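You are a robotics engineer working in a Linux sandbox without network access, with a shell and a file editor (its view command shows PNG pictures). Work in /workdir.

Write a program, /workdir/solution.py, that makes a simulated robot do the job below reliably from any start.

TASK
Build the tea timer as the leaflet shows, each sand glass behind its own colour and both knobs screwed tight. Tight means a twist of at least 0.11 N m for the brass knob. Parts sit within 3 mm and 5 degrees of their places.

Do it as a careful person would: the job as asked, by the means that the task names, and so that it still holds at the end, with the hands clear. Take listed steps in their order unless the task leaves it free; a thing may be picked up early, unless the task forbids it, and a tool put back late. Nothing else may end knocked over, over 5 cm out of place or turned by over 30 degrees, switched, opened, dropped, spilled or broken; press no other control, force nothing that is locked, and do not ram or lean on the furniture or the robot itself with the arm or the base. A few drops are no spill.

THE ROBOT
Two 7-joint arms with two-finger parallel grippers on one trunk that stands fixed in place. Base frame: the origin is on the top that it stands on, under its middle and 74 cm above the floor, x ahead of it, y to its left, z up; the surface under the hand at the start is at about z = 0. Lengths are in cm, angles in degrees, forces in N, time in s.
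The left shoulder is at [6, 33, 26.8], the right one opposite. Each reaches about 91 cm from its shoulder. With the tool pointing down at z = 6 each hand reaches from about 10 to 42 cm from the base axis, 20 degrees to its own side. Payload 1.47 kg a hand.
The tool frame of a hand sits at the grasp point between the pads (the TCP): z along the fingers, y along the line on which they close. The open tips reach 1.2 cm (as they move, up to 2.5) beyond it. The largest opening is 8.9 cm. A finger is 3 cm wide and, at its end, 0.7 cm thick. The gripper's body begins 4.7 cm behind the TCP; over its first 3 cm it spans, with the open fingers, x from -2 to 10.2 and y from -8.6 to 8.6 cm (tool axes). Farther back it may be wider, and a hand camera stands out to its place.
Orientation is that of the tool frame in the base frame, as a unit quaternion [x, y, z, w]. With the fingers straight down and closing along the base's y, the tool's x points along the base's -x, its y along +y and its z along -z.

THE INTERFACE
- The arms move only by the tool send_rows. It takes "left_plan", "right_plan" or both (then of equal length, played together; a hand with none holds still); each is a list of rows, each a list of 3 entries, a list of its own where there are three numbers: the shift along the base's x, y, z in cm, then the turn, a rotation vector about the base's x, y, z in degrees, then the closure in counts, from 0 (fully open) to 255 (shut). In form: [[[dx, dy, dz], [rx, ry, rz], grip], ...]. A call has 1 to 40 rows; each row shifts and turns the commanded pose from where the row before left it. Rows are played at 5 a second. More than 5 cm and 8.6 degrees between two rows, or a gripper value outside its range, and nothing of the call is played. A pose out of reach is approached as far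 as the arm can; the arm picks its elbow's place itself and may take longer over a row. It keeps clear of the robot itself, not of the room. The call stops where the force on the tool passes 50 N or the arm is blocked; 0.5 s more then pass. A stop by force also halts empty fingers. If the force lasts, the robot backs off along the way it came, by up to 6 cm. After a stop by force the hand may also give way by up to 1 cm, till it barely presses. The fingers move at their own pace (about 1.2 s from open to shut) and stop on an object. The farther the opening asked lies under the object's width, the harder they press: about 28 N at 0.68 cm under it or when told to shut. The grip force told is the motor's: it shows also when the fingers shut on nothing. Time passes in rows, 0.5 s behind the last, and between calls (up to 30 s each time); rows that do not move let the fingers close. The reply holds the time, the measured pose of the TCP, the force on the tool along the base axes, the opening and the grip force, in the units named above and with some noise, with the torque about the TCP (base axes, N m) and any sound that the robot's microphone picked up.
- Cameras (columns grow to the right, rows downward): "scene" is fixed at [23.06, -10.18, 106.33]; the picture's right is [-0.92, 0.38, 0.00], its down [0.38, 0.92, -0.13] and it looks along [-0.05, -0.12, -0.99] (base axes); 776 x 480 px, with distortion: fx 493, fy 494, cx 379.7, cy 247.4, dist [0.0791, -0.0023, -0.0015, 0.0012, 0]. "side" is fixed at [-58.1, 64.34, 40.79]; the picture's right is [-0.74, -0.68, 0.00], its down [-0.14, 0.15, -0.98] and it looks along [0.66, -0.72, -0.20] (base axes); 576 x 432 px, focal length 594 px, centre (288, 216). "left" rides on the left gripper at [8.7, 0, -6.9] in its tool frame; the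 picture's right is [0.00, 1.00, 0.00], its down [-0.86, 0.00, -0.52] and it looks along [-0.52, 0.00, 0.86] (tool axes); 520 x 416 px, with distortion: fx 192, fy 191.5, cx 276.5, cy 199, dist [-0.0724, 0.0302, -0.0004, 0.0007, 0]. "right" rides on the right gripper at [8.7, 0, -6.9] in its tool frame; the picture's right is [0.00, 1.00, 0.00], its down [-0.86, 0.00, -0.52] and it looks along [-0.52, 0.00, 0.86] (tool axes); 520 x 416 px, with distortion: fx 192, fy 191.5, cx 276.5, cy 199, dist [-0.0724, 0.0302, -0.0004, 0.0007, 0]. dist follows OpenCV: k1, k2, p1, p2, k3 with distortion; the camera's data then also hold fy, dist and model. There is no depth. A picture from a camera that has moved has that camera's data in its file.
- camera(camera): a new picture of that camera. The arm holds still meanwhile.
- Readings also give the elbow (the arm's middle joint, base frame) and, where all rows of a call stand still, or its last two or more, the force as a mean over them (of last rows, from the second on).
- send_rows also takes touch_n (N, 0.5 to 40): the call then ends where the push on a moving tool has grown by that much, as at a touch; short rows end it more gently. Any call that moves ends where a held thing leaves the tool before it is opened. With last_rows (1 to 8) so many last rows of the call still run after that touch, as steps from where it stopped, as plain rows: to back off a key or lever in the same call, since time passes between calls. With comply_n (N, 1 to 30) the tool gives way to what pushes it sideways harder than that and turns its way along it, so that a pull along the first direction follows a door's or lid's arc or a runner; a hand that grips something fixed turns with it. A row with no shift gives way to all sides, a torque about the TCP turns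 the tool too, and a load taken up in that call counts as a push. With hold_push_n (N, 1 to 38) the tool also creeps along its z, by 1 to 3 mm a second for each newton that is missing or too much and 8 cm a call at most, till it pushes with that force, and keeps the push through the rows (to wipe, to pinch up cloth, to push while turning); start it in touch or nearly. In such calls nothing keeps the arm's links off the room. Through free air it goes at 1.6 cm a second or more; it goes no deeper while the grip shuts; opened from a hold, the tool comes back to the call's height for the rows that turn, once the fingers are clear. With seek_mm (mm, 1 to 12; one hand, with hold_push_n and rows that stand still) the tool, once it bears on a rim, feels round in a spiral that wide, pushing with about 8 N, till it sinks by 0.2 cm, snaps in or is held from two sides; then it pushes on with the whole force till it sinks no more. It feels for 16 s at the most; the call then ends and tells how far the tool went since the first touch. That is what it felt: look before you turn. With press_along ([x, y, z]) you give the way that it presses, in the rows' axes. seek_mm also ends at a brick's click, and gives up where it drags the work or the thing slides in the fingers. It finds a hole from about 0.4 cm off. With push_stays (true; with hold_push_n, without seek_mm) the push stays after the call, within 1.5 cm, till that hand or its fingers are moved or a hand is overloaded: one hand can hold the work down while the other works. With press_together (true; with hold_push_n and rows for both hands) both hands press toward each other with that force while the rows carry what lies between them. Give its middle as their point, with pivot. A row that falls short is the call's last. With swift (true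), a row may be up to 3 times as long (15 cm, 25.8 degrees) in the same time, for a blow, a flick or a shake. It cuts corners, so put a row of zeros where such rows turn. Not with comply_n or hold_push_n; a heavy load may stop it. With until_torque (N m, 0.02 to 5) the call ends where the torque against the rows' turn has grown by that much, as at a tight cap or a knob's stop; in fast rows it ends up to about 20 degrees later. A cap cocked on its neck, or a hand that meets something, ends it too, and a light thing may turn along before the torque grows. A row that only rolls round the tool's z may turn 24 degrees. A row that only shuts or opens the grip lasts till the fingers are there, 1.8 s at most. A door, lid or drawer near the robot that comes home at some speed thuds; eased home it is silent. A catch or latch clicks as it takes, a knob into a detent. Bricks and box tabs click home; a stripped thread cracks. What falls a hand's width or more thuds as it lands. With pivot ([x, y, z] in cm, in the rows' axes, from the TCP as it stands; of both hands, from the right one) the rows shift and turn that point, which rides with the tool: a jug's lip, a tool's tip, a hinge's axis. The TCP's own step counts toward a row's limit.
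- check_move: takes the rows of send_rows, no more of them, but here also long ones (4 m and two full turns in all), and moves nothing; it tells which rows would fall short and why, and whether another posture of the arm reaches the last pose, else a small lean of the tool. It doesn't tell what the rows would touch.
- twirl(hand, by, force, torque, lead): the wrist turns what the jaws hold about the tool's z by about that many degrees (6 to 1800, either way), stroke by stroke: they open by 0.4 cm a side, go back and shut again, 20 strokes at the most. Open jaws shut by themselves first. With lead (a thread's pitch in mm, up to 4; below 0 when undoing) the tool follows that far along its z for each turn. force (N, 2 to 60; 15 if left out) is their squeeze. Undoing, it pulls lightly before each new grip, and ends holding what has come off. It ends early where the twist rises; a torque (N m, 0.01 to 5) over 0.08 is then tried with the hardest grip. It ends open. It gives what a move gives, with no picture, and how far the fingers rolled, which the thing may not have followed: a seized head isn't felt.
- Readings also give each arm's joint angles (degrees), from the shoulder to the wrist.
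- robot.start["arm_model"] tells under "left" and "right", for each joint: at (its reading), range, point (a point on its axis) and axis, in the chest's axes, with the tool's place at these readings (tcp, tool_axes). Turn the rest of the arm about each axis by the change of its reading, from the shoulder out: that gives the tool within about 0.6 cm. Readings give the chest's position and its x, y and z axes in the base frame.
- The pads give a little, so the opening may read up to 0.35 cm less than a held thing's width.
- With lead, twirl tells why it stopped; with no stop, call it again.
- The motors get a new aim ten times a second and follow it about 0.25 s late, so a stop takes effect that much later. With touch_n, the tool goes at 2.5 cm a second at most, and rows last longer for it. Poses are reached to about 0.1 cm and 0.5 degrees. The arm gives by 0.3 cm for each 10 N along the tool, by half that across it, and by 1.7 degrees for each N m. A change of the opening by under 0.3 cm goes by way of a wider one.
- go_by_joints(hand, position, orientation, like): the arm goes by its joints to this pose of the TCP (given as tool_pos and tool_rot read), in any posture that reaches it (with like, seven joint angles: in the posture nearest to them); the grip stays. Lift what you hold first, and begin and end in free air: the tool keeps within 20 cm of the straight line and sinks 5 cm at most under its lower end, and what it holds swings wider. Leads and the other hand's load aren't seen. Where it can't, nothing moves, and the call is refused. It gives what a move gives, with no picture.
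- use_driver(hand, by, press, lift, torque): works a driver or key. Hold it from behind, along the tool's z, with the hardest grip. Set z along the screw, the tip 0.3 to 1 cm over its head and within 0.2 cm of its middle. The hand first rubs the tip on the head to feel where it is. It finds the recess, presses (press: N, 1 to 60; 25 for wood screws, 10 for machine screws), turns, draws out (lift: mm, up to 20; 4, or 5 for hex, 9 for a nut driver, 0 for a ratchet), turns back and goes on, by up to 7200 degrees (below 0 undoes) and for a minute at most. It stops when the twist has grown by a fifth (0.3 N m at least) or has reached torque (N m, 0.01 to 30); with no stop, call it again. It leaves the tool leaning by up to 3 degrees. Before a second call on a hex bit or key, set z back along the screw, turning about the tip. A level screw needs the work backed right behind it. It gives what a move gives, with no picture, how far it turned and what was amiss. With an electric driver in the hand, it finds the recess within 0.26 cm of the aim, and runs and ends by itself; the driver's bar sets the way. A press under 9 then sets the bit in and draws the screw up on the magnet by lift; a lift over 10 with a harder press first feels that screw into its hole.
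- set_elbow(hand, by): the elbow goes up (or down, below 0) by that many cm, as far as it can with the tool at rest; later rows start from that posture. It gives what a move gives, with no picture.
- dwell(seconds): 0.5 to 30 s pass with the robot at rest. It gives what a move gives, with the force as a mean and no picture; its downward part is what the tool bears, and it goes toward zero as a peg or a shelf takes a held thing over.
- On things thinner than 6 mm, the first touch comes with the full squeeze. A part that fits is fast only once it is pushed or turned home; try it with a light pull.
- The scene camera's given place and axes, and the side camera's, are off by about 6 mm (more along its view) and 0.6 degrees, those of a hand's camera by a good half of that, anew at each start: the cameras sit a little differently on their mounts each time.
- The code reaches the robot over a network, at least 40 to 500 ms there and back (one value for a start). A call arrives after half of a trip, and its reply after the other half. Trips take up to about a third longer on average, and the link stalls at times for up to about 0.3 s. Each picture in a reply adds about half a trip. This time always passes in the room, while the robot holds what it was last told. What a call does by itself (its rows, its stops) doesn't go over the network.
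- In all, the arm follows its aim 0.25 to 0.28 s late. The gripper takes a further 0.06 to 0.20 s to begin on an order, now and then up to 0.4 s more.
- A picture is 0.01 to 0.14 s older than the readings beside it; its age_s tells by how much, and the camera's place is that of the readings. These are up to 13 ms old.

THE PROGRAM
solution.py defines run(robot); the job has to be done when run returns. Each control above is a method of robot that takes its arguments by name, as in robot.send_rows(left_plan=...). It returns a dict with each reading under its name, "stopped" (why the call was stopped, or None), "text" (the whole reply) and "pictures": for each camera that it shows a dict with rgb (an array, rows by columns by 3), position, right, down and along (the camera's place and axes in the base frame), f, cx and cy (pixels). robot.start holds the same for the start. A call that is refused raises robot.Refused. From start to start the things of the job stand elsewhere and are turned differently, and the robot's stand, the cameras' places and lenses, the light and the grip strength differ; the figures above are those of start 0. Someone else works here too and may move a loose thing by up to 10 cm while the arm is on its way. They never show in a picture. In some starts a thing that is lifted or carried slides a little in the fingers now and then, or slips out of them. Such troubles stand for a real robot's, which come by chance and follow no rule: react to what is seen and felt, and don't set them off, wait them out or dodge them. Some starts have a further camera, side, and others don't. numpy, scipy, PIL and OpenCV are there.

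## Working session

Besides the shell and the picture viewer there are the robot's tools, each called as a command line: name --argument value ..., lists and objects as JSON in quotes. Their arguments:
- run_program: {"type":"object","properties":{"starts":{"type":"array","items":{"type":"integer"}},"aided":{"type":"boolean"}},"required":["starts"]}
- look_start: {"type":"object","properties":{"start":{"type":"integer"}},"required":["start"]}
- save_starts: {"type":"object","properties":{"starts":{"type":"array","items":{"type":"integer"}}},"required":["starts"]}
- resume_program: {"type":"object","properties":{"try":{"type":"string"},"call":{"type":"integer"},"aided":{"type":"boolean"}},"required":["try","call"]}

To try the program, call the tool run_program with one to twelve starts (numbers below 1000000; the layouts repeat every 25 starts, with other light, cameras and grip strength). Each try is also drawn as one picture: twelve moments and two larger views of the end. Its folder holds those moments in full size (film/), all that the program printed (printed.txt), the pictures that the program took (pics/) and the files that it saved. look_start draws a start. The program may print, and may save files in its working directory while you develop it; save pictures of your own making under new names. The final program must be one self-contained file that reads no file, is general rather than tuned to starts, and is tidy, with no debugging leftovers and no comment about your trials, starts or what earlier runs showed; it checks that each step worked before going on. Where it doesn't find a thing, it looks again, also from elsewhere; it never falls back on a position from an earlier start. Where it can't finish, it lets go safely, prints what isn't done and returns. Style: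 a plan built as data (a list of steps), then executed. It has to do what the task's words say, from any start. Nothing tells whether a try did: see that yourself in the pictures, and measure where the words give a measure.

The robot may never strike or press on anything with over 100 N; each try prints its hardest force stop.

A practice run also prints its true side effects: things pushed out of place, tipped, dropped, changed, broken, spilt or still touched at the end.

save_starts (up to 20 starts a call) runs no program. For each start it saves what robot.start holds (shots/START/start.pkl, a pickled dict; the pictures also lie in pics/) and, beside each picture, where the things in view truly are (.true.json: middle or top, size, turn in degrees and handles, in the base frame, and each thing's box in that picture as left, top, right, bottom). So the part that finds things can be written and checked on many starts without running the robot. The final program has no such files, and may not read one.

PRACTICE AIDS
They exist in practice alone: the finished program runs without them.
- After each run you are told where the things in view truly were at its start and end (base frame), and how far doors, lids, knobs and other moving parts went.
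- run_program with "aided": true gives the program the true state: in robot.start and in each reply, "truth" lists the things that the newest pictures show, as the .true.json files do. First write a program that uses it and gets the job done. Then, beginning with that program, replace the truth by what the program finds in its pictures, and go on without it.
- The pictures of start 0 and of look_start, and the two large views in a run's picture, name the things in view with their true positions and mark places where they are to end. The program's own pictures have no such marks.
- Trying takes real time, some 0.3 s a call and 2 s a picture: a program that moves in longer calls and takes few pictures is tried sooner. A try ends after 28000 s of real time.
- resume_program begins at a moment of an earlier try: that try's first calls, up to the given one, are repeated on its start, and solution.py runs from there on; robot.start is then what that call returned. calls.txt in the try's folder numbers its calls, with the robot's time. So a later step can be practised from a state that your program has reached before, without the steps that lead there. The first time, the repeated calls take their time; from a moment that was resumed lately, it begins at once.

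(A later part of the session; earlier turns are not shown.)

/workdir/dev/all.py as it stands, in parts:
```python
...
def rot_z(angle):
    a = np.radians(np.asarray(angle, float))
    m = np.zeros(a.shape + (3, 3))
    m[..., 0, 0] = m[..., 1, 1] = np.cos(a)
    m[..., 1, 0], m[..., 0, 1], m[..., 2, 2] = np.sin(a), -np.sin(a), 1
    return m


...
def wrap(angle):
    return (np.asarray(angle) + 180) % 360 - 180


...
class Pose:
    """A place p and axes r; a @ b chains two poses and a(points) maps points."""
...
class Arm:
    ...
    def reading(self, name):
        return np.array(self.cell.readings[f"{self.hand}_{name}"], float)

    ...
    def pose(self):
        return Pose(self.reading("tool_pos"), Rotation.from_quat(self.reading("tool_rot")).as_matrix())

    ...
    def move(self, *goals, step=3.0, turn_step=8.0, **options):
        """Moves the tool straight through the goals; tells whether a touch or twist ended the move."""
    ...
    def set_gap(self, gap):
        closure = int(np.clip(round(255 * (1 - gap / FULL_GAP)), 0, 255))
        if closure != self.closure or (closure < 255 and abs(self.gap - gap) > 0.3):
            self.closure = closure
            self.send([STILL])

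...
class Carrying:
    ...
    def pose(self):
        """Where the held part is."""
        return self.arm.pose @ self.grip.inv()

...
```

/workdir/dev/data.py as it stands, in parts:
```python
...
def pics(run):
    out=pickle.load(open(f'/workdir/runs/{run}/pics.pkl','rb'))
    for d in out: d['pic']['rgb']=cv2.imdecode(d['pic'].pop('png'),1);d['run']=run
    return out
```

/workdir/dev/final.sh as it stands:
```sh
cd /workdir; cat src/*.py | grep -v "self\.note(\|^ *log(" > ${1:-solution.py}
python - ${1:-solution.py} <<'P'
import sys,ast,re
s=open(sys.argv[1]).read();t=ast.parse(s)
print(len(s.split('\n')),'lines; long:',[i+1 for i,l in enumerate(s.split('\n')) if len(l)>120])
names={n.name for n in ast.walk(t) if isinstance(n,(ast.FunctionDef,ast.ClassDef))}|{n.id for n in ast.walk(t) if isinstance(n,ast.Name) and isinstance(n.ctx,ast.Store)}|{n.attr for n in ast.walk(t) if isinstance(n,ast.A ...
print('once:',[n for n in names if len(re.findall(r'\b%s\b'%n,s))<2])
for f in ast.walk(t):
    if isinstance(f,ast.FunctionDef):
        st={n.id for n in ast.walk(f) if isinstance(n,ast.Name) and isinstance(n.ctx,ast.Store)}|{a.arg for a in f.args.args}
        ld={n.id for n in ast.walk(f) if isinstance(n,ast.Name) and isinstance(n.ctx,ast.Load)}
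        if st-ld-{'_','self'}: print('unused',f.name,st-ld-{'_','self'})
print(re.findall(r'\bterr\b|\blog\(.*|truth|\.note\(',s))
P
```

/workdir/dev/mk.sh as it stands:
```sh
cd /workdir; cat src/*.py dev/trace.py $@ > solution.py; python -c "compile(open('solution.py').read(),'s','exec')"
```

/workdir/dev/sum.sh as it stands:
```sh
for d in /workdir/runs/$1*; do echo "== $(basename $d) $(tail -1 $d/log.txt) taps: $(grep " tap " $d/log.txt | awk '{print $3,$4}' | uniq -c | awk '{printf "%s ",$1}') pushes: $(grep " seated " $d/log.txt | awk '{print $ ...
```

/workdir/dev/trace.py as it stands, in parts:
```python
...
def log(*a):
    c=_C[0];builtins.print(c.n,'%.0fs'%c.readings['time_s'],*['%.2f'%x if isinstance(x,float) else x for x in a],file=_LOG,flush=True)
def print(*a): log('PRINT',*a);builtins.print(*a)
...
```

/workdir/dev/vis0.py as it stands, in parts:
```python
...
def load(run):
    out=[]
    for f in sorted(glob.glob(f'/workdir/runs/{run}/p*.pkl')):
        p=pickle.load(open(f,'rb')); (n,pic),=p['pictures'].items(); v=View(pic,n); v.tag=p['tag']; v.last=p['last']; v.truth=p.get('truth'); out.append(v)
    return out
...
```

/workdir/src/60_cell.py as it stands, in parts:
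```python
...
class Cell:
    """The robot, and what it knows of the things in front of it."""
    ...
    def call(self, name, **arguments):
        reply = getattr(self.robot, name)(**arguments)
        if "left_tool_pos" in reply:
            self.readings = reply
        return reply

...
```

```bash
cd /workdir; sh dev/sum.sh 042 10 | grep -v "truth\|All steps" | cut -c1-130;  for d in runs/042*; do echo -n "${d: -3}: "; grep " TWIST " $d/log.txt | sed 's/\[[^]]*\]//g' | awk '{printf "%s %s %s/%s g%s l%s | ",substr($7,1,1),$9,$11,$13,$15,$17}' | sed 's/0\././g'; echo; done
```

```text
== 042_start262 680 1118s end taps: 1 3 1 1 1 1 1 1  pushes: 1 1 1 2 1 3 
165 235s go_by_joints ['heard: thud', 'stopped (right hand): the held thing left the tool; the commanded pose is now the measured 
165 235s TROUBLE the right arm was stopped on its way: stopped (right hand): the held thing left the tool; the commanded pose is n
177 249s find first spindle True [0.42 0.6 ] [ 42.29 -11.4    0.82] 90.00 
252 368s find first spindle True [0.6 1. ] [ 38.03 -49.87   0.  ] 0.00 
399 569s TROUBLE the first knob isn't where it should be
414 586s find first knob True [0.85 0.81] [ 35.84 -21.88   0.9 ] 0.00 
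== 042_start263 527 981s end taps: 1 1 3 3 1 1 1 1  pushes: 1 1 1 1 1 8 
== 042_start264 698 1318s end taps: 1 1 1 1 1 1 1 9  pushes: 1 1 1 1 1 5 
375 718s TROUBLE the second knob isn't where it should be
389 736s find second knob True [0.78 0.88] [ 22.66 -36.76   0.9 ] 0.00 
428 798s send_rows ['stopped in row 5 (right hand): the held thing left the tool; the commanded pose is now the measured one']
428 798s TROUBLE the right arm's move ended early: stopped in row 5 (right hand): the held thing left the tool; the commanded pose
444 820s find second knob True [0.79 0.92] [ 22.17 -36.86   0.9 ] 0.00 
493 897s TROUBLE the second knob isn't where it should be
508 918s find second knob True [0.68 0.81] [ 22.08 -37.09   0.9 ] 0.00 
== 042_start265 552 1075s end taps: 3 1 1 1 1 2 2 14  pushes: 1 1 1 1 5 1 
== 042_start266 497 918s end taps: 1 2 2 1 1 1 1 1  pushes: 1 1 1 1 1 2 
== 042_start267 545 1008s end taps: 3 1 1 1 1 1 1 2  pushes: 1 1 1 2 1 3 
381 678s TROUBLE the second knob isn't where it should be
396 698s find second knob True [0.83 0.81] [ 29.25 -43.57   0.9 ] 0.00 
== 042_start268 508 961s end taps: 1 1 1 1 1 1 1 1  pushes: 1 1 1 1 1 2 
== 042_start269 643 1071s end taps: 1 1 4 2 1 1 1 3  pushes: 1 1 1 2 1 2 
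409 660s TROUBLE the second knob isn't where it should be
424 676s find second knob True [0.79 0.93] [ 24.73 -26.33   0.9 ] 0.00 
462 736s TROUBLE the second knob has slipped out of the fingers
463 737s send_rows ['stopped in row 1 (right hand): the held thing left the tool; the commanded pose is now the measured one']
477 751s find second knob True [0.84 0.83] [ 24.83 -25.99   0.9 ] 0.00 
== 042_start270 634 1186s end taps: 6 3 11 1 1 1 3 2  pushes: 1 1 1 1 2 4 
460 822s TROUBLE the second knob isn't where it should be
475 842s find second knob True [0.76 0.7 ] [ 34.24 -48.75   0.  ] 0.00 
== 042_start271 558 1122s end taps: 1 1 1 6 1 1 12 1  pushes: 1 1 1 3 2 5 
== 042_start272 534 992s end taps: 4 1 1 1 1 1 1 1  pushes: 1 1 1 1 1 5 
== 042_start273 528 882s end taps: 1 3 2 2 2 2 2 2  pushes: 1 1 1 1 1 8 
262: T 7 -.020/.017 g27.8 l0 | T 9 -.090/-.042 g27.6 l0 | T 11 -.050/.022 g28.1 l0 | T 6 -.030/-.010 g27.6 l0 | 
263: T 9 -.050/-.002 g25.6 l0 | T 11 -.051/-.019 g25.9 l0 | T 14 -.140/-.042 g25.6 l0 | T 19 -.050/-.009 g26.0 l0 | 
264: T 18 -.011/.010 g21.7 l0 | F 31 .109/.056 g21.5 l0 | T 14 -.040/.032 g21.8 l0 | F 32 .120/.063 g21.9 l0 | 
265: T 27 -.080/-.013 g28.1 l0 | F 32 .220/.068 g27.1 l0 | T 17 -.060/-.007 g28.0 l0 | T 23 -.050/-.013 g28.2 l0 | 
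266: T 7 -.031/.026 g27.6 l0 | T 5 -.040/-.004 g27.8 l0 | T 8 -.100/-.040 g27.8 l0 | T 3 -.020/.048 g27.8 l0 | 
267: T 27 -.091/-.022 g23.8 l0 | F 31 .180/.065 g24.3 l0 | T 9 -.010/-.012 g23.8 l0 | T 16 -.090/-.011 g23.8 l0 | 
268: T 20 -.070/-.028 g27.2 l0 | T 25 -.020/-.014 g28.2 l0 | T 33 -.010/.006 g27.9 l0 | T 4 .020/-.007 g28.1 l0 | 
269: T 24 -.030/.000 g26.0 l0 | F 31 .151/.068 g26.2 l0 | T 14 -.080/-.025 g26.6 l0 | T 18 -.050/-.010 g26.1 l0 | 
270: T 15 -.040/-.015 g28.2 l0 | T 21 -.050/.008 g28.1 l0 | T 22 -.050/-.011 g28.2 l0 | T 27 -.050/.012 g28.5 l0 | 
271: T 3 -.020/.023 g19.7 l0 | F 32 .010/.014 g19.7 l0 | T 35 -.130/-.013 g19.6 l0 | F 32 .010/-.015 g19.8 l0 | 
272: T 34 -.090/-.021 g28.1 l0 | T 5 -.020/-.007 g28.1 l0 | T 10 -.110/-.030 g28.2 l0 | T 16 -.040/-.027 g28.2 l0 | 
273: T 23 -.030/-.020 g27.6 l0 | T 28 -.080/-.030 g27.7 l0 | T 13 -.050/-.020 g27.9 l0 | T 10 -.090/-.048 g27.2 l0 | 
```

```bash
cd /workdir && grep " TWIST \| range " runs/042_start271/log.txt runs/042_start264/log.txt | cut -d: -f2- | sed 's/  */ /g'; ls dev; grep -l "until_torque\|twirl" dev/*.py; python - <<'P'
import pickle
d=pickle.load(open('/workdir/runs/037_start244/pics.pkl','rb'))[-1]
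print([t for t in d['truth'] if 'knob' in t['name']])
P
```

```text
349 597s first knob range 160 48 
368 633s first knob range 112 96 
416 800s TWIST first knob 0.14 True turned 3 first -0.020 mean 0.023 [-0.02 0.02 0.07 0.01 0.05 0.01] grip 19.7 lean 0 [-0.3 0.1 1. ]
425 815s TWIST first knob 0.19 False turned 32 first 0.010 mean 0.014 [ 0.01 0.01 0.02 0.04 -0.01 0.01] grip 19.7 lean 0 [ 0.5 -0.1 2.7]
462 873s second knob range 104 104 
481 906s second knob range 104 104 
529 1077s TWIST second knob 0.14 True turned 35 first -0.130 mean -0.013 [-0.13 -0.03 -0.03 0.04 0.02 0.05] grip 19.6 lean 0 [ 0.6 -0.2 0.3]
538 1093s TWIST second knob 0.19 False turned 32 first 0.010 mean -0.015 [ 0.01 -0.03 -0.04 -0.01 0.01 -0.03] grip 19.8 lean 0 [ 0.3 0.1 -0.5]
284 475s first knob range 104 104 
303 507s first knob range 104 104 
351 673s TWIST first knob 0.14 True turned 18 first -0.011 mean 0.010 [-0.01 -0.01 0.04 0.04 0.01 -0.01] grip 21.7 lean 0 [ 0.7 -0.1 -0.2]
360 688s TWIST first knob 0.19 False turned 31 first 0.109 mean 0.056 [0.11 0.07 0.07 0.04 0.01 0.04] grip 21.5 lean 0 [ 1.9 -2.5 0. ]
595 1060s second knob range 80 32 
612 1094s second knob range 120 80 
664 1267s TWIST second knob 0.14 True turned 14 first -0.040 mean 0.032 [-0.04 -0.02 0.07 0.06 0.02 0.1 ] grip 21.8 lean 0 [-0.4 0.8 -0.5]
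673 1282s TWIST second knob 0.19 False turned 32 first 0.120 mean 0.063 [0.12 0.08 0.04 0.06 0.03 0.05] grip 21.9 lean 0 [ 0. -0.7 2.6]
a1.py
a10.py
a2.py
a3.py
a4.py
a5.py
a6.py
a7.py
a8.py
a9.py
all.py
b1.py
b10.py
b2.py
b3.py
b4.py
b5.py
b6.py
b7.py
b8.py
b9.py
c1.py
c2.py
c3.py
c4.py
c5.py
c6.py
c7.py
c8.py
c9.py
data.py
dr.sh
e1.py
e2.py
e3.py
ed.py
env.py
exp10.py
exp11.py
exp12.py
exp13.py
exp14.py
exp15.py
exp16.py
exp17.py
exp4.py
exp5.py
exp6.py
exp7.py
exp8.py
exp9.py
final.sh
fit0.py
fit1.py
kin.py
lg.sh
lib0.py
mk.sh
old_skills.py
reach0.py
res1.py
res2.py
rv.py
sheet.py
sph.py
src_032
src_037
st.py
state_x.py
sum.sh
t1.py
trace.py
v1.py
v10.py
v2.py
v3.py
v4.py
v5.py
v6.py
v7.py
v8.py
v9.py
vd.py
vis0.py
w.py
zero.py
dev/all.py
dev/exp12.py
dev/exp4.py
dev/exp7.py
dev/old_skills.py
[{'name': 'brass knob', 'centre': [27.1, 7.5, 12.6], 'size': [2.1, 2.1, 1.9], 'yaw': 49.0, 'tilt': 0, 'foot_top_z': [11.6, 13.5]}, {'name': 'brass knob', 'centre': [13.7, -0.8, 12.6], 'size': [2.1, 2.1, 1.9], 'yaw': -91.0, 'tilt': 0, 'foot_top_z': [11.6, 13.5]}]
```

```bash
cd /workdir && sed -n 398,428p runs/042_start271/calls.txt | tr '\n' ';'; grep "turning" runs/042_start271/log.txt; cat dev/exp12.py | head -40; grep -n "KNOB" src/40_shapes.py
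```

```text
398 751.7 s send_rows;399 757.8 s send_rows;400 759.3 s send_rows;401 765.8 s send_rows;402 767.8 s send_rows;403 774.0 s send_rows;404 775.5 s send_rows;405 781.8 s send_rows;406 783.3 s send_rows;407 786.8 s send_rows;408 788.3 s send_rows;409 791.6 s send_rows;410 793.2 s send_rows;411 794.7 s send_rows;412 795.8 s send_rows;413 796.9 s send_rows;414 798.0 s send_rows;415 799.1 s send_rows;416 800.2 s send_rows;417 801.7 s send_rows;418 802.8 s send_rows;419 804.5 s send_rows;420 809.5 s send_rows;421 810.6 s send_rows;422 811.7 s send_rows;423 812.8 s send_rows;424 813.9 s send_rows;425 815.0 s send_rows;426 816.5 s send_rows;427 818.1 s send_rows;428 819.4 s send_rows;357 616s first knob turning 3.54 right 0.00 
470 890s second knob turning 1.25 right 0.00 
def _run(robot):
    c=Cell(robot);a=c.arms['right'];a.closure=206
    def st(tag):
        m=np.mean([(a.send([STILL]),a.reading('moment'))[1] for _ in range(2)],0)
        T={t['name']+str(t['centre'][2]>10):t for t in c.T}
        log(tag,'yaw %.1f'%a.pose.yaw,'M',m[2],a.reading('contact_force'),a.gap,a.reading('grip_force'),T['brass knobTrue']['yaw'],T['timer baseFalse']['yaw'],T['timer baseFalse']['centre'][:2])
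    log(robot.start['right_moment'],[t for t in c.T if 'knob' in t['name']][0])
    st('stop')
    def turn(d,**k): return a.move(Pose(a.aim.p,rot_z(-d)@a.aim.r),**k)
    for tq,sp in ((.06,1),(.1,1),(.13,1),(.16,1),(.16,2),(.2,1),(.2,2),(.2,4),(.25,2),(.3,2),(.4,4),(.6,8)):
        a.set_gap(2.8);turn(wrap(a.aim.yaw-60));a.set_gap(0)
        r=turn(30,turn_step=sp,until_torque=tq);st('%s %s %s %s'%(tq,sp,r,a.reading('moment')[2]))
119:GLASS_LENGTH, SPINDLE_LENGTH, BAR_THICKNESS, KNOB_HEIGHT = 10.3, 8.65, 0.8, 1.9
145:KNOB = Shape(
146:    [Round([(0.95, 0), (1.04, 0.18), (1.04, 1.23), (0.9, 1.56), (0.6, 1.81), (0.25, KNOB_HEIGHT)])],
```

```bash
cd /workdir && cat > dev/exp18.py <<'P'
def _run(robot):
    c=Cell(robot);a=c.arms['right'];a.closure=173
    c.call('camera',camera='right')
    def st(tag):
        T={t['name']+str(t['centre'][2]>10):t for t in c.T};k=T['brass knobTrue'];b=T['timer baseFalse']
        log(tag,'yaw %.1f'%a.pose.yaw,'M',a.reading('moment')[2],'Fz',a.reading('contact_force')[2],a.gap,a.reading('grip_force'),'knob',k['yaw'],k['centre'][2],'base',b['yaw'],b['centre'][:2])
    def turn(d,**k): return a.move(Pose(a.aim.p,rot_z(-d)@a.aim.r),**k)
    st('start');y0=a.aim.yaw;log(a.pose.p)
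    for tq,sp,by in ((.135,2,48),(.19,2,32),(.19,2,32),(.5,8,32),(.5,2,32),(.135,2,32),(.1,2,32),(.07,2,32)):
        a.set_gap(2.87);turn(wrap(a.aim.yaw-y0));st('  open');a.set_gap(0)
        r=turn(by,turn_step=sp,until_torque=tq);st('%s %s %s'%(tq,sp,r))
    a.set_gap(2.87);turn(wrap(a.aim.yaw-y0));a.set_gap(0)
    for i in range(8): turn(4,turn_step=4);st('step')
    a.set_gap(2.87);turn(wrap(a.aim.yaw-y0))
    for tq in (.13,.16):
        r=c.call('twirl',hand='right',by=60,force=30,torque=tq,lead=1);a.aim=a.pose;st('twirl')
P
sh dev/mk.sh dev/exp18.py
```

```text
(no output)
```

resume_program --try "042_start271" --call 407 --aided true

```text
start 271: the program ran to its end; ended at 880 s after 47 calls; force stops 0; side effects: none; picture: runs/043_start271/film.png
truly, at the start (base frame, cm): timer base middle [23.4, -19.7, 6.3], turned -14.0 degrees; green sand glass middle [22.6, 3.2, 6.0], turned 170.0 degrees; red sand glass middle [31.4, 7.3, 6.0], turned 170.0 degrees; yellow sand glass middle [24.4, 14.0, 6.0], turned 170.0 degrees; top bar middle [22.3, -47.0, 2.5], turned -78.0 degrees; spindle middle [32.9, -38.7, 5.2], turned -168.0 degrees; spindle middle [35.3, -50.4, 5.2], turned -168.0 degrees; brass knob middle [25.9, -41.2, 1.9], turned 149.0 degrees; brass knob middle [29.4, -49.1, 1.9], turned -168.0 degrees; sand glass board middle [26.9, 8.0, 0.9], turned -100.0 degrees; tea timer leaflet middle [55.1, -25.8, 13.3], turned -94.0 degrees
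truly, at the end (base frame, cm): timer base middle [23.5, -19.9, 6.3], turned -13.0 degrees; green sand glass middle [19.7, -18.4, 6.5], turned 172.0 degrees; red sand glass middle [23.6, -19.3, 6.5], turned 101.0 degrees; yellow sand glass middle [27.5, -20.2, 6.5], turned 128.0 degrees; top bar middle [23.7, -19.3, 11.2], turned -13.0 degrees; spindle middle [16.0, -17.5, 6.5], turned -163.0 degrees; spindle middle [31.3, -21.1, 6.5], turned -62.0 degrees; brass knob middle [15.9, -17.5, 12.6], turned -62.0 degrees; brass knob middle [29.4, -49.1, 1.9], turned -168.0 degrees; sand glass board middle [26.9, 8.0, 0.9], turned -100.0 degrees; spindle board middle [28.2, -45.8, 1.5], turned -78.0 degrees; tea timer leaflet middle [55.1, -25.8, 13.3], turned -94.0 degrees
```

```bash
cd /workdir && cat runs/043*/log.txt | cut -c1-260
```

```text
1 787s start yaw 7.6 M -0.03 Fz 1.00 2.03 14.8 knob -51.00 12.60 base -13.00 [23.5, -19.9]
1 787s [ 15.97 -17.56  14.6 ]
2 789s   open yaw 7.7 M -0.05 Fz 0.80 2.89 0.0 knob -51.00 12.60 base -13.00 [23.5, -19.9]
4 792s 0.135 2 True yaw 4.2 M -0.03 Fz 1.10 2.01 19.7 knob -55.00 12.60 base -13.00 [23.5, -19.9]
6 794s   open yaw 7.6 M 0.01 Fz 0.30 2.86 0.0 knob -55.00 12.60 base -13.00 [23.5, -19.9]
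8 802s 0.19 2 False yaw -24.2 M 0.01 Fz -0.50 2.05 19.7 knob -58.00 12.60 base -13.00 [23.5, -19.9]
10 806s   open yaw 8.0 M 0.02 Fz 0.20 2.86 0.0 knob -58.00 12.60 base -13.00 [23.5, -19.9]
12 809s 0.19 2 True yaw 4.9 M -0.05 Fz -0.20 2.11 19.4 knob -58.00 12.60 base -13.00 [23.5, -19.9]
14 811s   open yaw 7.8 M -0.01 Fz -0.40 2.85 0.1 knob -58.00 12.60 base -13.00 [23.5, -19.9]
16 815s 0.5 8 False yaw -24.1 M 0.06 Fz 0.30 2.09 20.4 knob -60.00 12.60 base -13.00 [23.5, -19.9]
18 818s   open yaw 7.9 M -0.02 Fz -0.40 2.85 0.2 knob -60.00 12.60 base -13.00 [23.5, -19.9]
20 824s 0.5 2 False yaw -24.0 M 0.07 Fz -0.60 2.03 19.4 knob -61.00 12.60 base -13.00 [23.5, -19.9]
22 827s   open yaw 7.9 M 0.00 Fz -0.50 2.88 0.2 knob -61.00 12.60 base -13.00 [23.5, -19.9]
24 830s 0.135 2 True yaw 6.1 M -0.07 Fz -0.10 2.09 20.4 knob -61.00 12.60 base -13.00 [23.5, -19.9]
26 832s   open yaw 7.6 M 0.00 Fz -0.40 2.87 0.0 knob -61.00 12.60 base -13.00 [23.5, -19.9]
28 835s 0.1 2 True yaw 6.8 M -0.07 Fz 1.00 2.10 19.4 knob -61.00 12.60 base -13.00 [23.5, -19.9]
30 838s   open yaw 7.6 M 0.03 Fz -0.50 2.83 0.1 knob -61.00 12.60 base -13.00 [23.5, -19.9]
32 840s 0.07 2 True yaw 6.7 M -0.11 Fz 0.40 2.11 20.0 knob -61.00 12.60 base -13.00 [23.5, -19.9]
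36 846s step yaw 4.1 M 0.14 Fz 0.20 2.08 19.7 knob -61.00 12.60 base -13.00 [23.5, -19.9]
37 847s step yaw 0.3 M 0.14 Fz 0.30 2.08 20.2 knob -61.00 12.60 base -13.00 [23.5, -19.9]
38 848s step yaw -3.6 M 0.14 Fz 0.90 2.07 19.6 knob -61.00 12.60 base -13.00 [23.5, -19.9]
39 849s step yaw -7.9 M 0.16 Fz -0.30 2.08 20.6 knob -62.00 12.60 base -13.00 [23.5, -19.9]
40 850s step yaw -11.6 M 0.14 Fz 0.40 2.08 20.2 knob -62.00 12.60 base -13.00 [23.5, -19.9]
41 851s step yaw -15.9 M 0.09 Fz -0.30 2.08 19.4 knob -62.00 12.60 base -13.00 [23.5, -19.9]
42 852s step yaw -19.7 M 0.08 Fz 0.00 2.08 20.7 knob -62.00 12.60 base -13.00 [23.5, -19.9]
43 853s step yaw -24.0 M 0.03 Fz 0.00 2.08 20.0 knob -62.00 12.60 base -13.00 [23.5, -19.9]
46 868s twirl ['fingers rolled: 1.0', 'strokes: 2']
46 868s twirl yaw 3.0 M 0.01 Fz 0.10 3.13 0.1 knob -62.00 12.60 base -13.00 [23.5, -19.9]
47 880s twirl ['fingers rolled: 1.0', 'strokes: 2']
47 880s twirl yaw 0.0 M -0.02 Fz -0.30 3.17 0.1 knob -62.00 12.60 base -13.00 [23.5, -19.9]
47 880s end
```

```bash
cd /workdir && sh dev/final.sh && python -c "import ast,importlib.util as u; s=u.spec_from_file_location('s','solution.py'); m=u.module_from_spec(s); s.loader.exec_module(m); print(m.run)" && rm -rf __pycache__; grep -n "open(\|pickle\|traceback\|print(" solution.py; grep -n "#" solution.py | cut -c1-150; tail -52 solution.py; md5sum solution.py
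```

```text
1886 lines; long: []
once: ['__call__', 'run', '__matmul__']
unused edges {'eye'}
['log((cv2.GaussianBlur(self.image, (0, 0), 0.6) + 6) / (self.lens.table + 6))', 'log(self.image + 12)']
<function run at 0x7fa1a8473ce0>
1860:            print(f"The last look doesn't show the {name} in its place.")
1882:        print(f"Stopped: {trouble}.")
1885:    print(f"Not done: {', '.join(undone)}." if undone else "All steps are done.")
14:# ---------------------------------------------------------------------------- geometry
147:# ---------------------------------------------------------------------------- the arms' build
160:# Spheres round the moving links: (0 shoulder, 1 elbow or 2 wrist; the joint they follow; spheres).
272:# ---------------------------------------------------------------------------- moving an arm
284:# A way to act at a spot: the tool's pose there, what that choice costs, and a note for the chooser.
286:# How an arm gets to an option: by its joints to a roomy stage, and from there by straight moves.
332:    # ---- straight moves
384:    # ---- clearance
417:    # ---- choosing a posture
463:    # ---- going by the joints
545:# ---------------------------------------------------------------------------- what the things look like
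707:# The long parts as they look from above when they have fallen over.
720:# The long parts as they look from close by, on the side of their x axis, while they are held.
728:# ---------------------------------------------------------------------------- seeing
988:# ---------------------------------------------------------------------------- the things and where they are
990:# shape and blocks: what it looks like and the room it takes; levels: the heights at which it may stand;
991:# headings: how it may be turned; holder: the room taken by what it stands in at first; sure: the least score
992:# at which it counts as found; lying and held: what it looks like on its side and in the hand; tilts: those at
993:# which it is sought after a fall.
998:NOOKS = (-6, 45), (-4, 19)    # on either side of the foot of an arm, and behind it
1054:        self.places = {}    # the poses of loose things
1055:        self.fitted = {}    # the poses of fitted parts on the base
1100:    # ---- looking
1158:    # ---- finding things
1311:# ---------------------------------------------------------------------------- handling the parts
1313:# width: what the fingers close on; grips: (cost, the tool's pose on the part); headings: the turns that leave it
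1314:# the same; body: spheres round it; meets and seats: the heights of its foot where it first meets the timer and
1315:# where it comes to rest on it; slack: how far above its seat it may seem to stop and yet be home.
1355:        self.blocked = []    # poses of the tool at which taking hold has failed
1825:# ---------------------------------------------------------------------------- the plan
    Step(Bridging, "top bar", BAR_PART, 0),
    Step(Screwing, "first knob", KNOB_PART, ROD_X[0]),
    Step(Screwing, "second knob", KNOB_PART, ROD_X[1]),
]
MOST_SETBACKS = 8


def build(cell, jobs):
    """Carries out the first job that isn't done until none is left, and recovers from troubles on the way."""
    setbacks, job, setback = Counter(), None, None
    while undone := [each for each in jobs if each.name not in cell.done]:
        try:
            if setback:
                job.recover(setback)
            else:
                job = undone[0]
                job.carry_out()
                cell.done.add(job.name)
            setback = None
        except (Trouble, cell.robot.Refused) as trouble:
            setback = trouble
            setbacks[job.name] += 1
            if setbacks[job.name] > MOST_SETBACKS:
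                raise
    for name, error in cell.review().items():
        if error is None or error > 0.3:
            print(f"The last look doesn't show the {name} in its place.")


def stand_clear(cell, jobs):
    """Sets down what is still held, opens the hands and sends the arms to rest."""
    for job in jobs:
        with suppress(Trouble, cell.robot.Refused):
            job.let_go()
    for arm in (cell.worker, cell.worker.other):
        with suppress(Trouble, cell.robot.Refused):
            if not len(arm.load):
                arm.set_gap(min(arm.gap + 1, FULL_GAP))
            arm.travel(arm.rest_joints())


def run(robot):
    cell = Cell(robot)
    jobs = [step.skill(cell, step.name, step.part, step.x) for step in PLAN]
    try:
        cell.survey()
        build(cell, jobs)
    except Exception as trouble:
        print(f"Stopped: {trouble}.")
    stand_clear(cell, jobs)
    undone = [step.name for step in PLAN if step.name not in cell.done]
    print(f"Not done: {', '.join(undone)}." if undone else "All steps are done.")
8d57ae08ffe08db217a3a1a16e364568  solution.py
```

run_program --starts '[274,1327,2453,3580,4707,5834,6961,7088,8215,9342,10469,11596]'

```text
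start 274: the program ran to its end; ended at 894 s after 513 calls; force stops 0; side effects: none; picture: runs/044_start274/film.png
truly, at the start (base frame, cm): timer base middle [19.8, -3.6, 6.3], turned -91.0 degrees; green sand glass middle [26.2, 15.4, 6.0], turned 161.0 degrees; red sand glass middle [35.5, 18.1, 6.0], turned 161.0 degrees; yellow sand glass middle [29.7, 25.8, 6.0], turned 161.0 degrees; top bar middle [25.0, -26.5, 2.5], turned -90.0 degrees; spindle middle [37.0, -20.5, 5.2], turned 180.0 degrees; spindle middle [37.0, -32.5, 5.2], turned 180.0 degrees; brass knob middle [29.6, -21.2, 1.9], turned -56.0 degrees; brass knob middle [30.2, -42.3, 1.0], turned -56.0 degrees; tea timer leaflet middle [55.2, 9.1, 13.3], turned -84.0 degrees; spindle board middle [31.0, -26.5, 1.5], turned -90.0 degrees; sand glass board middle [31.3, 19.5, 0.9], turned -109.0 degrees
truly, at the end (base frame, cm): timer base middle [19.8, -3.8, 6.3], turned -90.0 degrees; green sand glass middle [20.3, 0.1, 6.5], turned -168.0 degrees; red sand glass middle [20.3, -3.9, 6.5], turned -139.0 degrees; yellow sand glass middle [20.3, -7.9, 6.5], turned 177.0 degrees; top bar middle [20.4, -3.9, 11.2], turned -90.0 degrees; spindle middle [20.4, 4.0, 6.5], turned -140.0 degrees; spindle middle [20.4, -11.8, 6.5], turned -90.0 degrees; brass knob middle [20.3, -11.7, 12.6], turned -39.0 degrees; brass knob middle [20.4, 4.1, 12.6], turned 32.0 degrees
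All steps are done.

start 1327: the program ran to its end; ended at 1034 s after 553 calls; force stops 0; side effects: none; picture: runs/044_start1327/film.png
truly, at the start (base frame, cm): timer base middle [20.3, 21.7, 6.3], turned 82.0 degrees; green sand glass middle [11.4, 44.2, 6.0], turned 176.0 degrees; red sand glass middle [19.8, 49.1, 6.0], turned 176.0 degrees; yellow sand glass middle [12.2, 55.2, 6.0], turned 176.0 degrees; top bar middle [10.0, -1.5, 2.5], turned -90.0 degrees; spindle middle [22.0, 4.5, 5.2], turned 180.0 degrees; spindle middle [22.0, -7.5, 5.2], turned 180.0 degrees; brass knob middle [16.5, 2.0, 1.9], turned -180.0 degrees; brass knob middle [14.3, -15.1, 1.0], turned -159.0 degrees; tea timer leaflet middle [38.8, 27.9, 13.3], turned -90.0 degrees; sand glass board middle [15.3, 49.4, 0.9], turned -94.0 degrees; spindle board middle [16.0, -1.5, 1.5], turned -90.0 degrees
truly, at the end (base frame, cm): timer base middle [20.3, 21.6, 6.3], turned 80.0 degrees; green sand glass middle [19.0, 17.7, 6.5], turned 128.0 degrees; red sand glass middle [19.7, 21.6, 6.5], turned 91.0 degrees; yellow sand glass middle [20.4, 25.5, 6.5], turned 90.0 degrees; top bar middle [19.7, 21.6, 11.2], turned -100.0 degrees; spindle middle [18.3, 13.9, 6.5], turned 158.0 degrees; spindle middle [21.0, 29.5, 6.5], turned -174.0 degrees; brass knob middle [21.1, 29.4, 12.6], turned 143.0 degrees; brass knob middle [18.3, 13.9, 12.6], turned 166.0 degrees; sand glass board middle [15.3, 49.4, 0.9], turned -94.0 degrees; tea timer leaflet middle [38.8, 27.9, 13.3], turned -90.0 degrees
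All steps are done.

start 2453: the program ran to its end; ended at 943 s after 516 calls; force stops 0; side effects: none; picture: runs/044_start2453/film.png
truly, at the start (base frame, cm): timer base middle [18.1, -12.8, 6.3], turned 91.0 degrees; green sand glass middle [28.3, 8.5, 6.0], turned 177.0 degrees; red sand glass middle [36.5, 13.6, 6.0], turned 177.0 degrees; yellow sand glass middle [28.7, 19.5, 6.0], turned 177.0 degrees; top bar middle [23.6, -38.7, 2.5], turned -91.0 degrees; spindle middle [35.6, -32.9, 5.2], turned 179.0 degrees; spindle middle [35.5, -44.9, 5.2], turned 179.0 degrees; brass knob middle [36.8, -16.4, 1.0], turned 136.0 degrees; brass knob middle [30.0, -42.3, 1.9], turned 179.0 degrees; tea timer leaflet middle [52.7, -22.1, 13.3], turned -97.0 degrees; spindle board middle [29.6, -38.8, 1.5], turned -91.0 degrees; sand glass board middle [32.0, 13.8, 0.9], turned -93.0 degrees
truly, at the end (base frame, cm): timer base middle [17.9, -12.8, 6.3], turned 91.0 degrees; green sand glass middle [17.4, -16.8, 6.5], turned -137.0 degrees; red sand glass middle [17.4, -12.9, 6.5], turned -107.0 degrees; yellow sand glass middle [17.2, -8.9, 6.5], turned 163.0 degrees; top bar middle [17.3, -12.9, 11.2], turned 90.0 degrees; spindle middle [17.2, -5.0, 6.5], turned -135.0 degrees; spindle middle [17.4, -20.8, 6.5], turned -157.0 degrees; brass knob middle [17.4, -20.7, 12.6], turned -151.0 degrees; brass knob middle [17.2, -4.9, 12.6], turned -163.0 degrees; spindle board middle [29.5, -38.7, 1.5], turned -91.0 degrees; sand glass board middle [32.0, 13.8, 0.9], turned -93.0 degrees
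All steps are done.

start 3580: the program ran to its end; ended at 900 s after 484 calls; force stops 0; side effects: none; picture: runs/044_start3580/film.png
truly, at the start (base frame, cm): timer base middle [22.8, -22.3, 6.3], turned 115.0 degrees; green sand glass middle [15.4, -2.2, 6.0], turned -176.0 degrees; red sand glass middle [23.0, 3.9, 6.0], turned -176.0 degrees; yellow sand glass middle [14.6, 8.8, 6.0], turned -176.0 degrees; top bar middle [16.7, -48.9, 2.5], turned -105.0 degrees; spindle middle [29.9, -46.3, 5.2], turned 165.0 degrees; spindle middle [26.7, -57.9, 5.2], turned 165.0 degrees; brass knob middle [24.9, -43.7, 1.9], turned 144.0 degrees; brass knob middle [20.5, -56.9, 1.9], turned -82.0 degrees; tea timer leaflet middle [51.2, -19.1, 13.3], turned -87.0 degrees; sand glass board middle [18.5, 3.6, 0.9], turned -86.0 degrees; spindle board middle [22.5, -50.5, 1.5], turned -105.0 degrees
truly, at the end (base frame, cm): timer base middle [22.5, -22.5, 6.3], turned 117.0 degrees; green sand glass middle [23.7, -26.3, 6.5], turned -179.0 degrees; red sand glass middle [21.9, -22.7, 6.5], turned -89.0 degrees; yellow sand glass middle [20.1, -19.1, 6.5], turned -119.0 degrees; top bar middle [21.9, -22.7, 11.2], turned 116.0 degrees; spindle middle [25.5, -29.8, 6.5], turned 100.0 degrees; spindle middle [18.4, -15.6, 6.5], turned -4.0 degrees; brass knob middle [18.4, -15.7, 12.6], turned -114.0 degrees; brass knob middle [25.5, -29.8, 12.6], turned 6.0 degrees; spindle board middle [22.5, -50.5, 1.5], turned -105.0 degrees
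All steps are done.

start 4707: the program ran to its end; ended at 928 s after 558 calls; force stops 0; side effects: none; picture: runs/044_start4707/film.png
truly, at the start (base frame, cm): timer base middle [20.8, 7.3, 6.3], turned -166.0 degrees; green sand glass middle [20.1, 23.1, 6.0], turned 165.0 degrees; red sand glass middle [29.3, 26.4, 6.0], turned 165.0 degrees; yellow sand glass middle [22.9, 33.7, 6.0], turned 165.0 degrees; top bar middle [22.2, -24.4, 2.5], turned -101.0 degrees; spindle middle [35.2, -20.8, 5.2], turned 169.0 degrees; spindle middle [32.9, -32.6, 5.2], turned 169.0 degrees; brass knob middle [30.4, -20.4, 1.9], turned -141.0 degrees; brass knob middle [30.2, -26.8, 1.9], turned -111.0 degrees; tea timer leaflet middle [54.4, 5.9, 13.3], turned -95.0 degrees; spindle board middle [28.1, -25.5, 1.5], turned -101.0 degrees
truly, at the end (base frame, cm): timer base middle [20.6, 7.1, 6.3], turned -165.0 degrees; green sand glass middle [24.7, 7.5, 6.5], turned 179.0 degrees; red sand glass middle [20.7, 6.6, 6.5], turned 135.0 degrees; yellow sand glass middle [16.9, 5.5, 6.5], turned 164.0 degrees; top bar middle [20.8, 6.6, 11.2], turned -165.0 degrees; spindle middle [13.1, 4.5, 6.5], turned -116.0 degrees; spindle middle [28.4, 8.5, 6.5], turned -172.0 degrees; brass knob middle [28.4, 8.6, 12.6], turned -154.0 degrees; brass knob middle [13.1, 4.5, 12.6], turned 0.0 degrees; spindle board middle [28.1, -25.5, 1.5], turned -101.0 degrees
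All steps are done.

start 5834: the program ran to its end; ended at 950 s after 544 calls; force stops 0; side effects: none; picture: runs/044_start5834/film.png
truly, at the start (base frame, cm): timer base middle [27.9, -21.5, 6.3], turned 157.0 degrees; green sand glass middle [23.9, 0.0, 6.0], turned -179.0 degrees; red sand glass middle [31.9, 5.6, 6.0], turned -179.0 degrees; yellow sand glass middle [23.8, 11.0, 6.0], turned -179.0 degrees; top bar middle [21.2, -42.9, 2.5], turned -89.0 degrees; spindle middle [33.2, -36.7, 5.2], turned -179.0 degrees; spindle middle [33.3, -48.7, 5.2], turned -179.0 degrees; brass knob middle [27.8, -36.3, 1.9], turned -94.0 degrees; brass knob middle [29.3, -45.9, 1.9], turned -79.0 degrees; tea timer leaflet middle [53.4, -24.8, 13.3], turned -95.0 degrees; sand glass board middle [27.4, 5.6, 0.9], turned -89.0 degrees
truly, at the end (base frame, cm): timer base middle [28.3, -21.2, 6.3], turned 153.0 degrees; green sand glass middle [31.6, -23.6, 6.5], turned 138.0 degrees; red sand glass middle [28.1, -21.7, 6.5], turned 151.0 degrees; yellow sand glass middle [24.6, -20.0, 6.5], turned 168.0 degrees; top bar middle [28.1, -21.7, 11.2], turned -27.0 degrees; spindle middle [35.1, -25.4, 6.5], turned -147.0 degrees; spindle middle [21.1, -18.1, 6.5], turned -100.0 degrees; brass knob middle [35.1, -25.4, 12.6], turned 34.0 degrees; brass knob middle [21.0, -18.1, 12.6], turned 20.0 degrees; spindle board middle [27.2, -42.8, 1.5], turned -89.0 degrees
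All steps are done.

start 6961: the program ran to its end; ended at 1026 s after 535 calls; force stops 0; side effects: none; picture: runs/044_start6961/film.png
truly, at the start (base frame, cm): timer base middle [21.1, 1.7, 6.3], turned 88.0 degrees; green sand glass middle [20.2, 18.3, 6.0], turned 177.0 degrees; red sand glass middle [28.5, 23.3, 6.0], turned 177.0 degrees; yellow sand glass middle [20.8, 29.3, 6.0], turned 177.0 degrees; top bar middle [19.4, -23.8, 2.5], turned -92.0 degrees; spindle middle [31.6, -18.3, 5.2], turned 178.0 degrees; spindle middle [31.1, -30.3, 5.2], turned 178.0 degrees; brass knob middle [26.7, -22.6, 1.9], turned -75.0 degrees; brass knob middle [26.7, -27.4, 1.9], turned 166.0 degrees; tea timer leaflet middle [52.5, -3.1, 13.3], turned -77.0 degrees; spindle board middle [25.4, -24.0, 1.5], turned -92.0 degrees; sand glass board middle [24.0, 23.6, 0.9], turned -93.0 degrees
truly, at the end (base frame, cm): timer base middle [21.1, 1.7, 6.3], turned 87.0 degrees; green sand glass middle [20.2, -2.2, 6.5], turned -171.0 degrees; red sand glass middle [20.5, 1.7, 6.5], turned -126.0 degrees; yellow sand glass middle [20.7, 5.7, 6.5], turned 114.0 degrees; top bar middle [20.5, 1.8, 11.2], turned -93.0 degrees; spindle middle [20.2, -6.1, 6.5], turned 145.0 degrees; spindle middle [20.8, 9.6, 6.5], turned -108.0 degrees; brass knob middle [20.8, 9.6, 12.6], turned -103.0 degrees; brass knob middle [20.1, -6.2, 12.6], turned -150.0 degrees; spindle board middle [25.3, -24.0, 1.5], turned -92.0 degrees
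All steps are done.

start 7088: the program ran to its end; ended at 1047 s after 559 calls; force stops 0; side effects: none; picture: runs/044_start7088/film.png
truly, at the start (base frame, cm): timer base middle [17.3, -13.2, 6.3], turned 89.0 degrees; green sand glass middle [18.1, 5.2, 6.0], turned -172.0 degrees; red sand glass middle [25.3, 11.8, 6.0], turned -172.0 degrees; yellow sand glass middle [16.6, 16.1, 6.0], turned -172.0 degrees; top bar middle [18.0, -38.7, 2.5], turned -94.0 degrees; spindle middle [30.4, -33.5, 5.2], turned 176.0 degrees; spindle middle [29.6, -45.5, 5.2], turned 176.0 degrees; brass knob middle [23.6, -37.3, 1.9], turned 6.0 degrees; brass knob middle [24.1, -45.6, 1.9], turned 146.0 degrees; tea timer leaflet middle [49.5, -23.6, 13.3], turned -90.0 degrees; sand glass board middle [20.8, 11.1, 0.9], turned -82.0 degrees
truly, at the end (base frame, cm): timer base middle [17.4, -13.1, 6.3], turned 91.0 degrees; green sand glass middle [16.8, -17.2, 6.5], turned -141.0 degrees; red sand glass middle [16.8, -13.2, 6.5], turned -171.0 degrees; yellow sand glass middle [16.7, -9.2, 6.5], turned 129.0 degrees; top bar middle [16.8, -13.1, 11.2], turned 91.0 degrees; spindle middle [17.0, -21.0, 6.5], turned -165.0 degrees; spindle middle [16.6, -5.2, 6.5], turned -78.0 degrees; brass knob middle [16.9, -21.0, 12.6], turned 112.0 degrees; brass knob middle [16.7, -5.2, 12.6], turned -126.0 degrees; spindle board middle [24.0, -39.1, 1.5], turned -94.0 degrees
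All steps are done.

start 8215: the program ran to its end; ended at 882 s after 483 calls; force stops 0; side effects: none; picture: runs/044_start8215/film.png
truly, at the start (base frame, cm): timer base middle [20.7, -15.8, 6.3], turned 149.0 degrees; green sand glass middle [21.3, 0.4, 6.0], turned -178.0 degrees; red sand glass middle [29.1, 6.2, 6.0], turned -178.0 degrees; yellow sand glass middle [20.9, 11.4, 6.0], turned -178.0 degrees; top bar middle [20.6, -47.9, 2.5], turned -59.0 degrees; spindle middle [27.8, -36.6, 5.2], turned -149.0 degrees; spindle middle [34.0, -46.9, 5.2], turned -149.0 degrees; brass knob middle [27.1, -27.1, 1.0], turned -134.0 degrees; brass knob middle [28.0, -47.6, 1.9], turned -149.0 degrees; tea timer leaflet middle [53.2, -6.1, 13.3], turned -96.0 degrees; spindle board middle [25.8, -44.8, 1.5], turned -59.0 degrees; sand glass board middle [24.6, 6.0, 0.9], turned -88.0 degrees
truly, at the end (base frame, cm): timer base middle [21.0, -15.6, 6.3], turned 143.0 degrees; green sand glass middle [23.8, -18.5, 6.5], turned 161.0 degrees; red sand glass middle [20.6, -16.1, 6.5], turned 161.0 degrees; yellow sand glass middle [17.5, -13.7, 6.5], turned -169.0 degrees; top bar middle [20.7, -16.1, 11.2], turned -37.0 degrees; spindle middle [27.0, -20.9, 6.5], turned -98.0 degrees; spindle middle [14.4, -11.4, 6.5], turned -52.0 degrees; brass knob middle [27.0, -20.8, 12.6], turned 177.0 degrees; brass knob middle [14.3, -11.4, 12.6], turned -141.0 degrees; spindle board middle [25.8, -44.9, 1.5], turned -59.0 degrees
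All steps are done.

start 9342: the program ran to its end; ended at 972 s after 542 calls; force stops 0; side effects: none; picture: runs/044_start9342/film.png
truly, at the start (base frame, cm): timer base middle [29.2, -20.3, 6.3], turned 152.0 degrees; green sand glass middle [17.9, 5.2, 6.0], turned 150.0 degrees; red sand glass middle [27.6, 6.0, 6.0], turned 150.0 degrees; yellow sand glass middle [23.3, 14.7, 6.0], turned 150.0 degrees; top bar middle [21.6, -44.3, 2.5], turned -86.0 degrees; spindle middle [33.2, -37.5, 5.2], turned -176.0 degrees; spindle middle [34.0, -49.5, 5.2], turned -176.0 degrees; brass knob middle [27.9, -40.4, 1.9], turned -176.0 degrees; brass knob middle [26.8, -53.4, 1.9], turned -45.0 degrees; tea timer leaflet middle [54.5, -19.9, 13.3], turned -86.0 degrees; sand glass board middle [23.7, 8.2, 0.9], turned -120.0 degrees; spindle board middle [27.6, -43.9, 1.5], turned -86.0 degrees
truly, at the end (base frame, cm): timer base middle [29.1, -20.4, 6.3], turned 153.0 degrees; green sand glass middle [32.4, -22.8, 6.5], turned 109.0 degrees; red sand glass middle [28.8, -20.9, 6.5], turned 109.0 degrees; yellow sand glass middle [25.2, -19.1, 6.5], turned 168.0 degrees; top bar middle [28.8, -20.9, 11.2], turned -27.0 degrees; spindle middle [36.0, -24.5, 6.5], turned -159.0 degrees; spindle middle [21.8, -17.4, 6.5], turned -83.0 degrees; brass knob middle [35.9, -24.5, 12.6], turned 175.0 degrees; brass knob middle [21.8, -17.4, 12.6], turned -50.0 degrees; spindle board middle [27.6, -43.9, 1.5], turned -86.0 degrees
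All steps are done.

start 10469: the program ran to its end; ended at 982 s after 577 calls; force stops 0; side effects: none; picture: runs/044_start10469/film.png
truly, at the start (base frame, cm): timer base middle [20.0, 4.0, 6.3], turned -149.0 degrees; green sand glass middle [20.9, 22.3, 6.0], turned 174.0 degrees; red sand glass middle [29.5, 26.9, 6.0], turned 174.0 degrees; yellow sand glass middle [22.1, 33.2, 6.0], turned 174.0 degrees; top bar middle [21.3, -21.2, 2.5], turned -107.0 degrees; spindle middle [34.6, -19.1, 5.2], turned 163.0 degrees; spindle middle [31.0, -30.5, 5.2], turned 163.0 degrees; brass knob middle [29.1, -18.4, 1.9], turned 59.0 degrees; brass knob middle [29.0, -24.4, 1.9], turned 80.0 degrees; tea timer leaflet middle [54.8, -3.3, 13.3], turned -93.0 degrees; spindle board middle [27.1, -23.0, 1.5], turned -107.0 degrees; sand glass board middle [25.0, 27.4, 0.9], turned -96.0 degrees
truly, at the end (base frame, cm): timer base middle [20.5, 3.9, 6.3], turned -152.0 degrees; green sand glass middle [24.2, 5.2, 6.5], turned 112.0 degrees; red sand glass middle [20.7, 3.4, 6.5], turned 67.0 degrees; yellow sand glass middle [17.2, 1.5, 6.5], turned -158.0 degrees; top bar middle [20.7, 3.4, 11.2], turned -152.0 degrees; spindle middle [27.7, 7.0, 6.5], turned 146.0 degrees; spindle middle [13.7, -0.3, 6.5], turned 177.0 degrees; brass knob middle [13.8, -0.3, 12.6], turned 59.0 degrees; brass knob middle [27.7, 7.1, 12.6], turned 108.0 degrees; spindle board middle [27.1, -23.0, 1.5], turned -107.0 degrees
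All steps are done.

start 11596: the program ran to its end; ended at 905 s after 519 calls; force stops 0; side effects: none; picture: runs/044_start11596/film.png
truly, at the start (base frame, cm): timer base middle [23.4, -19.7, 6.3], turned -14.0 degrees; green sand glass middle [22.6, 3.2, 6.0], turned 170.0 degrees; red sand glass middle [31.4, 7.3, 6.0], turned 170.0 degrees; yellow sand glass middle [24.4, 14.0, 6.0], turned 170.0 degrees; top bar middle [22.3, -47.0, 2.5], turned -78.0 degrees; spindle middle [32.9, -38.7, 5.2], turned -168.0 degrees; spindle middle [35.3, -50.4, 5.2], turned -168.0 degrees; brass knob middle [25.9, -41.2, 1.9], turned 149.0 degrees; brass knob middle [29.4, -49.1, 1.9], turned -168.0 degrees; tea timer leaflet middle [55.1, -25.8, 13.3], turned -94.0 degrees; sand glass board middle [26.9, 8.0, 0.9], turned -100.0 degrees; spindle board middle [28.2, -45.8, 1.5], turned -78.0 degrees
truly, at the end (base frame, cm): timer base middle [23.8, -17.4, 6.3], turned 0.0 degrees; green sand glass middle [19.8, -16.9, 6.5], turned -160.0 degrees; red sand glass middle [23.8, -16.8, 6.5], turned 155.0 degrees; yellow sand glass middle [27.8, -16.9, 6.5], turned 170.0 degrees; top bar middle [23.9, -16.8, 11.2], turned -1.0 degrees; spindle middle [15.9, -16.8, 6.5], turned -34.0 degrees; spindle middle [31.8, -16.9, 6.5], turned -146.0 degrees; brass knob middle [15.9, -16.8, 12.6], turned 166.0 degrees; brass knob middle [31.7, -16.9, 12.6], turned -92.0 degrees; spindle board middle [28.2, -45.8, 1.5], turned -78.0 degrees
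All steps are done.
```

```bash
cd /workdir; ls runs/044* | head -8; for d in runs/044*; do echo "$d $(cat $d/printed.txt) $(grep -c camera $d/calls.txt) pics"; done; awk '{$1="";$2="";print}' runs/044*/calls.txt | sort | uniq -c | sort -rn | head
```

```text
runs/044_start10469:
calls.txt
film
film.png
pics
printed.txt
solution.py

runs/044_start10469 All steps are done. 51 pics
runs/044_start11596 All steps are done. 49 pics
runs/044_start1327 All steps are done. 53 pics
runs/044_start2453 All steps are done. 46 pics
runs/044_start274 All steps are done. 49 pics
runs/044_start3580 All steps are done. 46 pics
runs/044_start4707 All steps are done. 49 pics
runs/044_start5834 All steps are done. 53 pics
runs/044_start6961 All steps are done. 49 pics
runs/044_start7088 All steps are done. 46 pics
runs/044_start8215 All steps are done. 46 pics
runs/044_start9342 All steps are done. 53 pics
   4813   s send_rows
    590   s camera
    552   s check_move
    426   s go_by_joints
```

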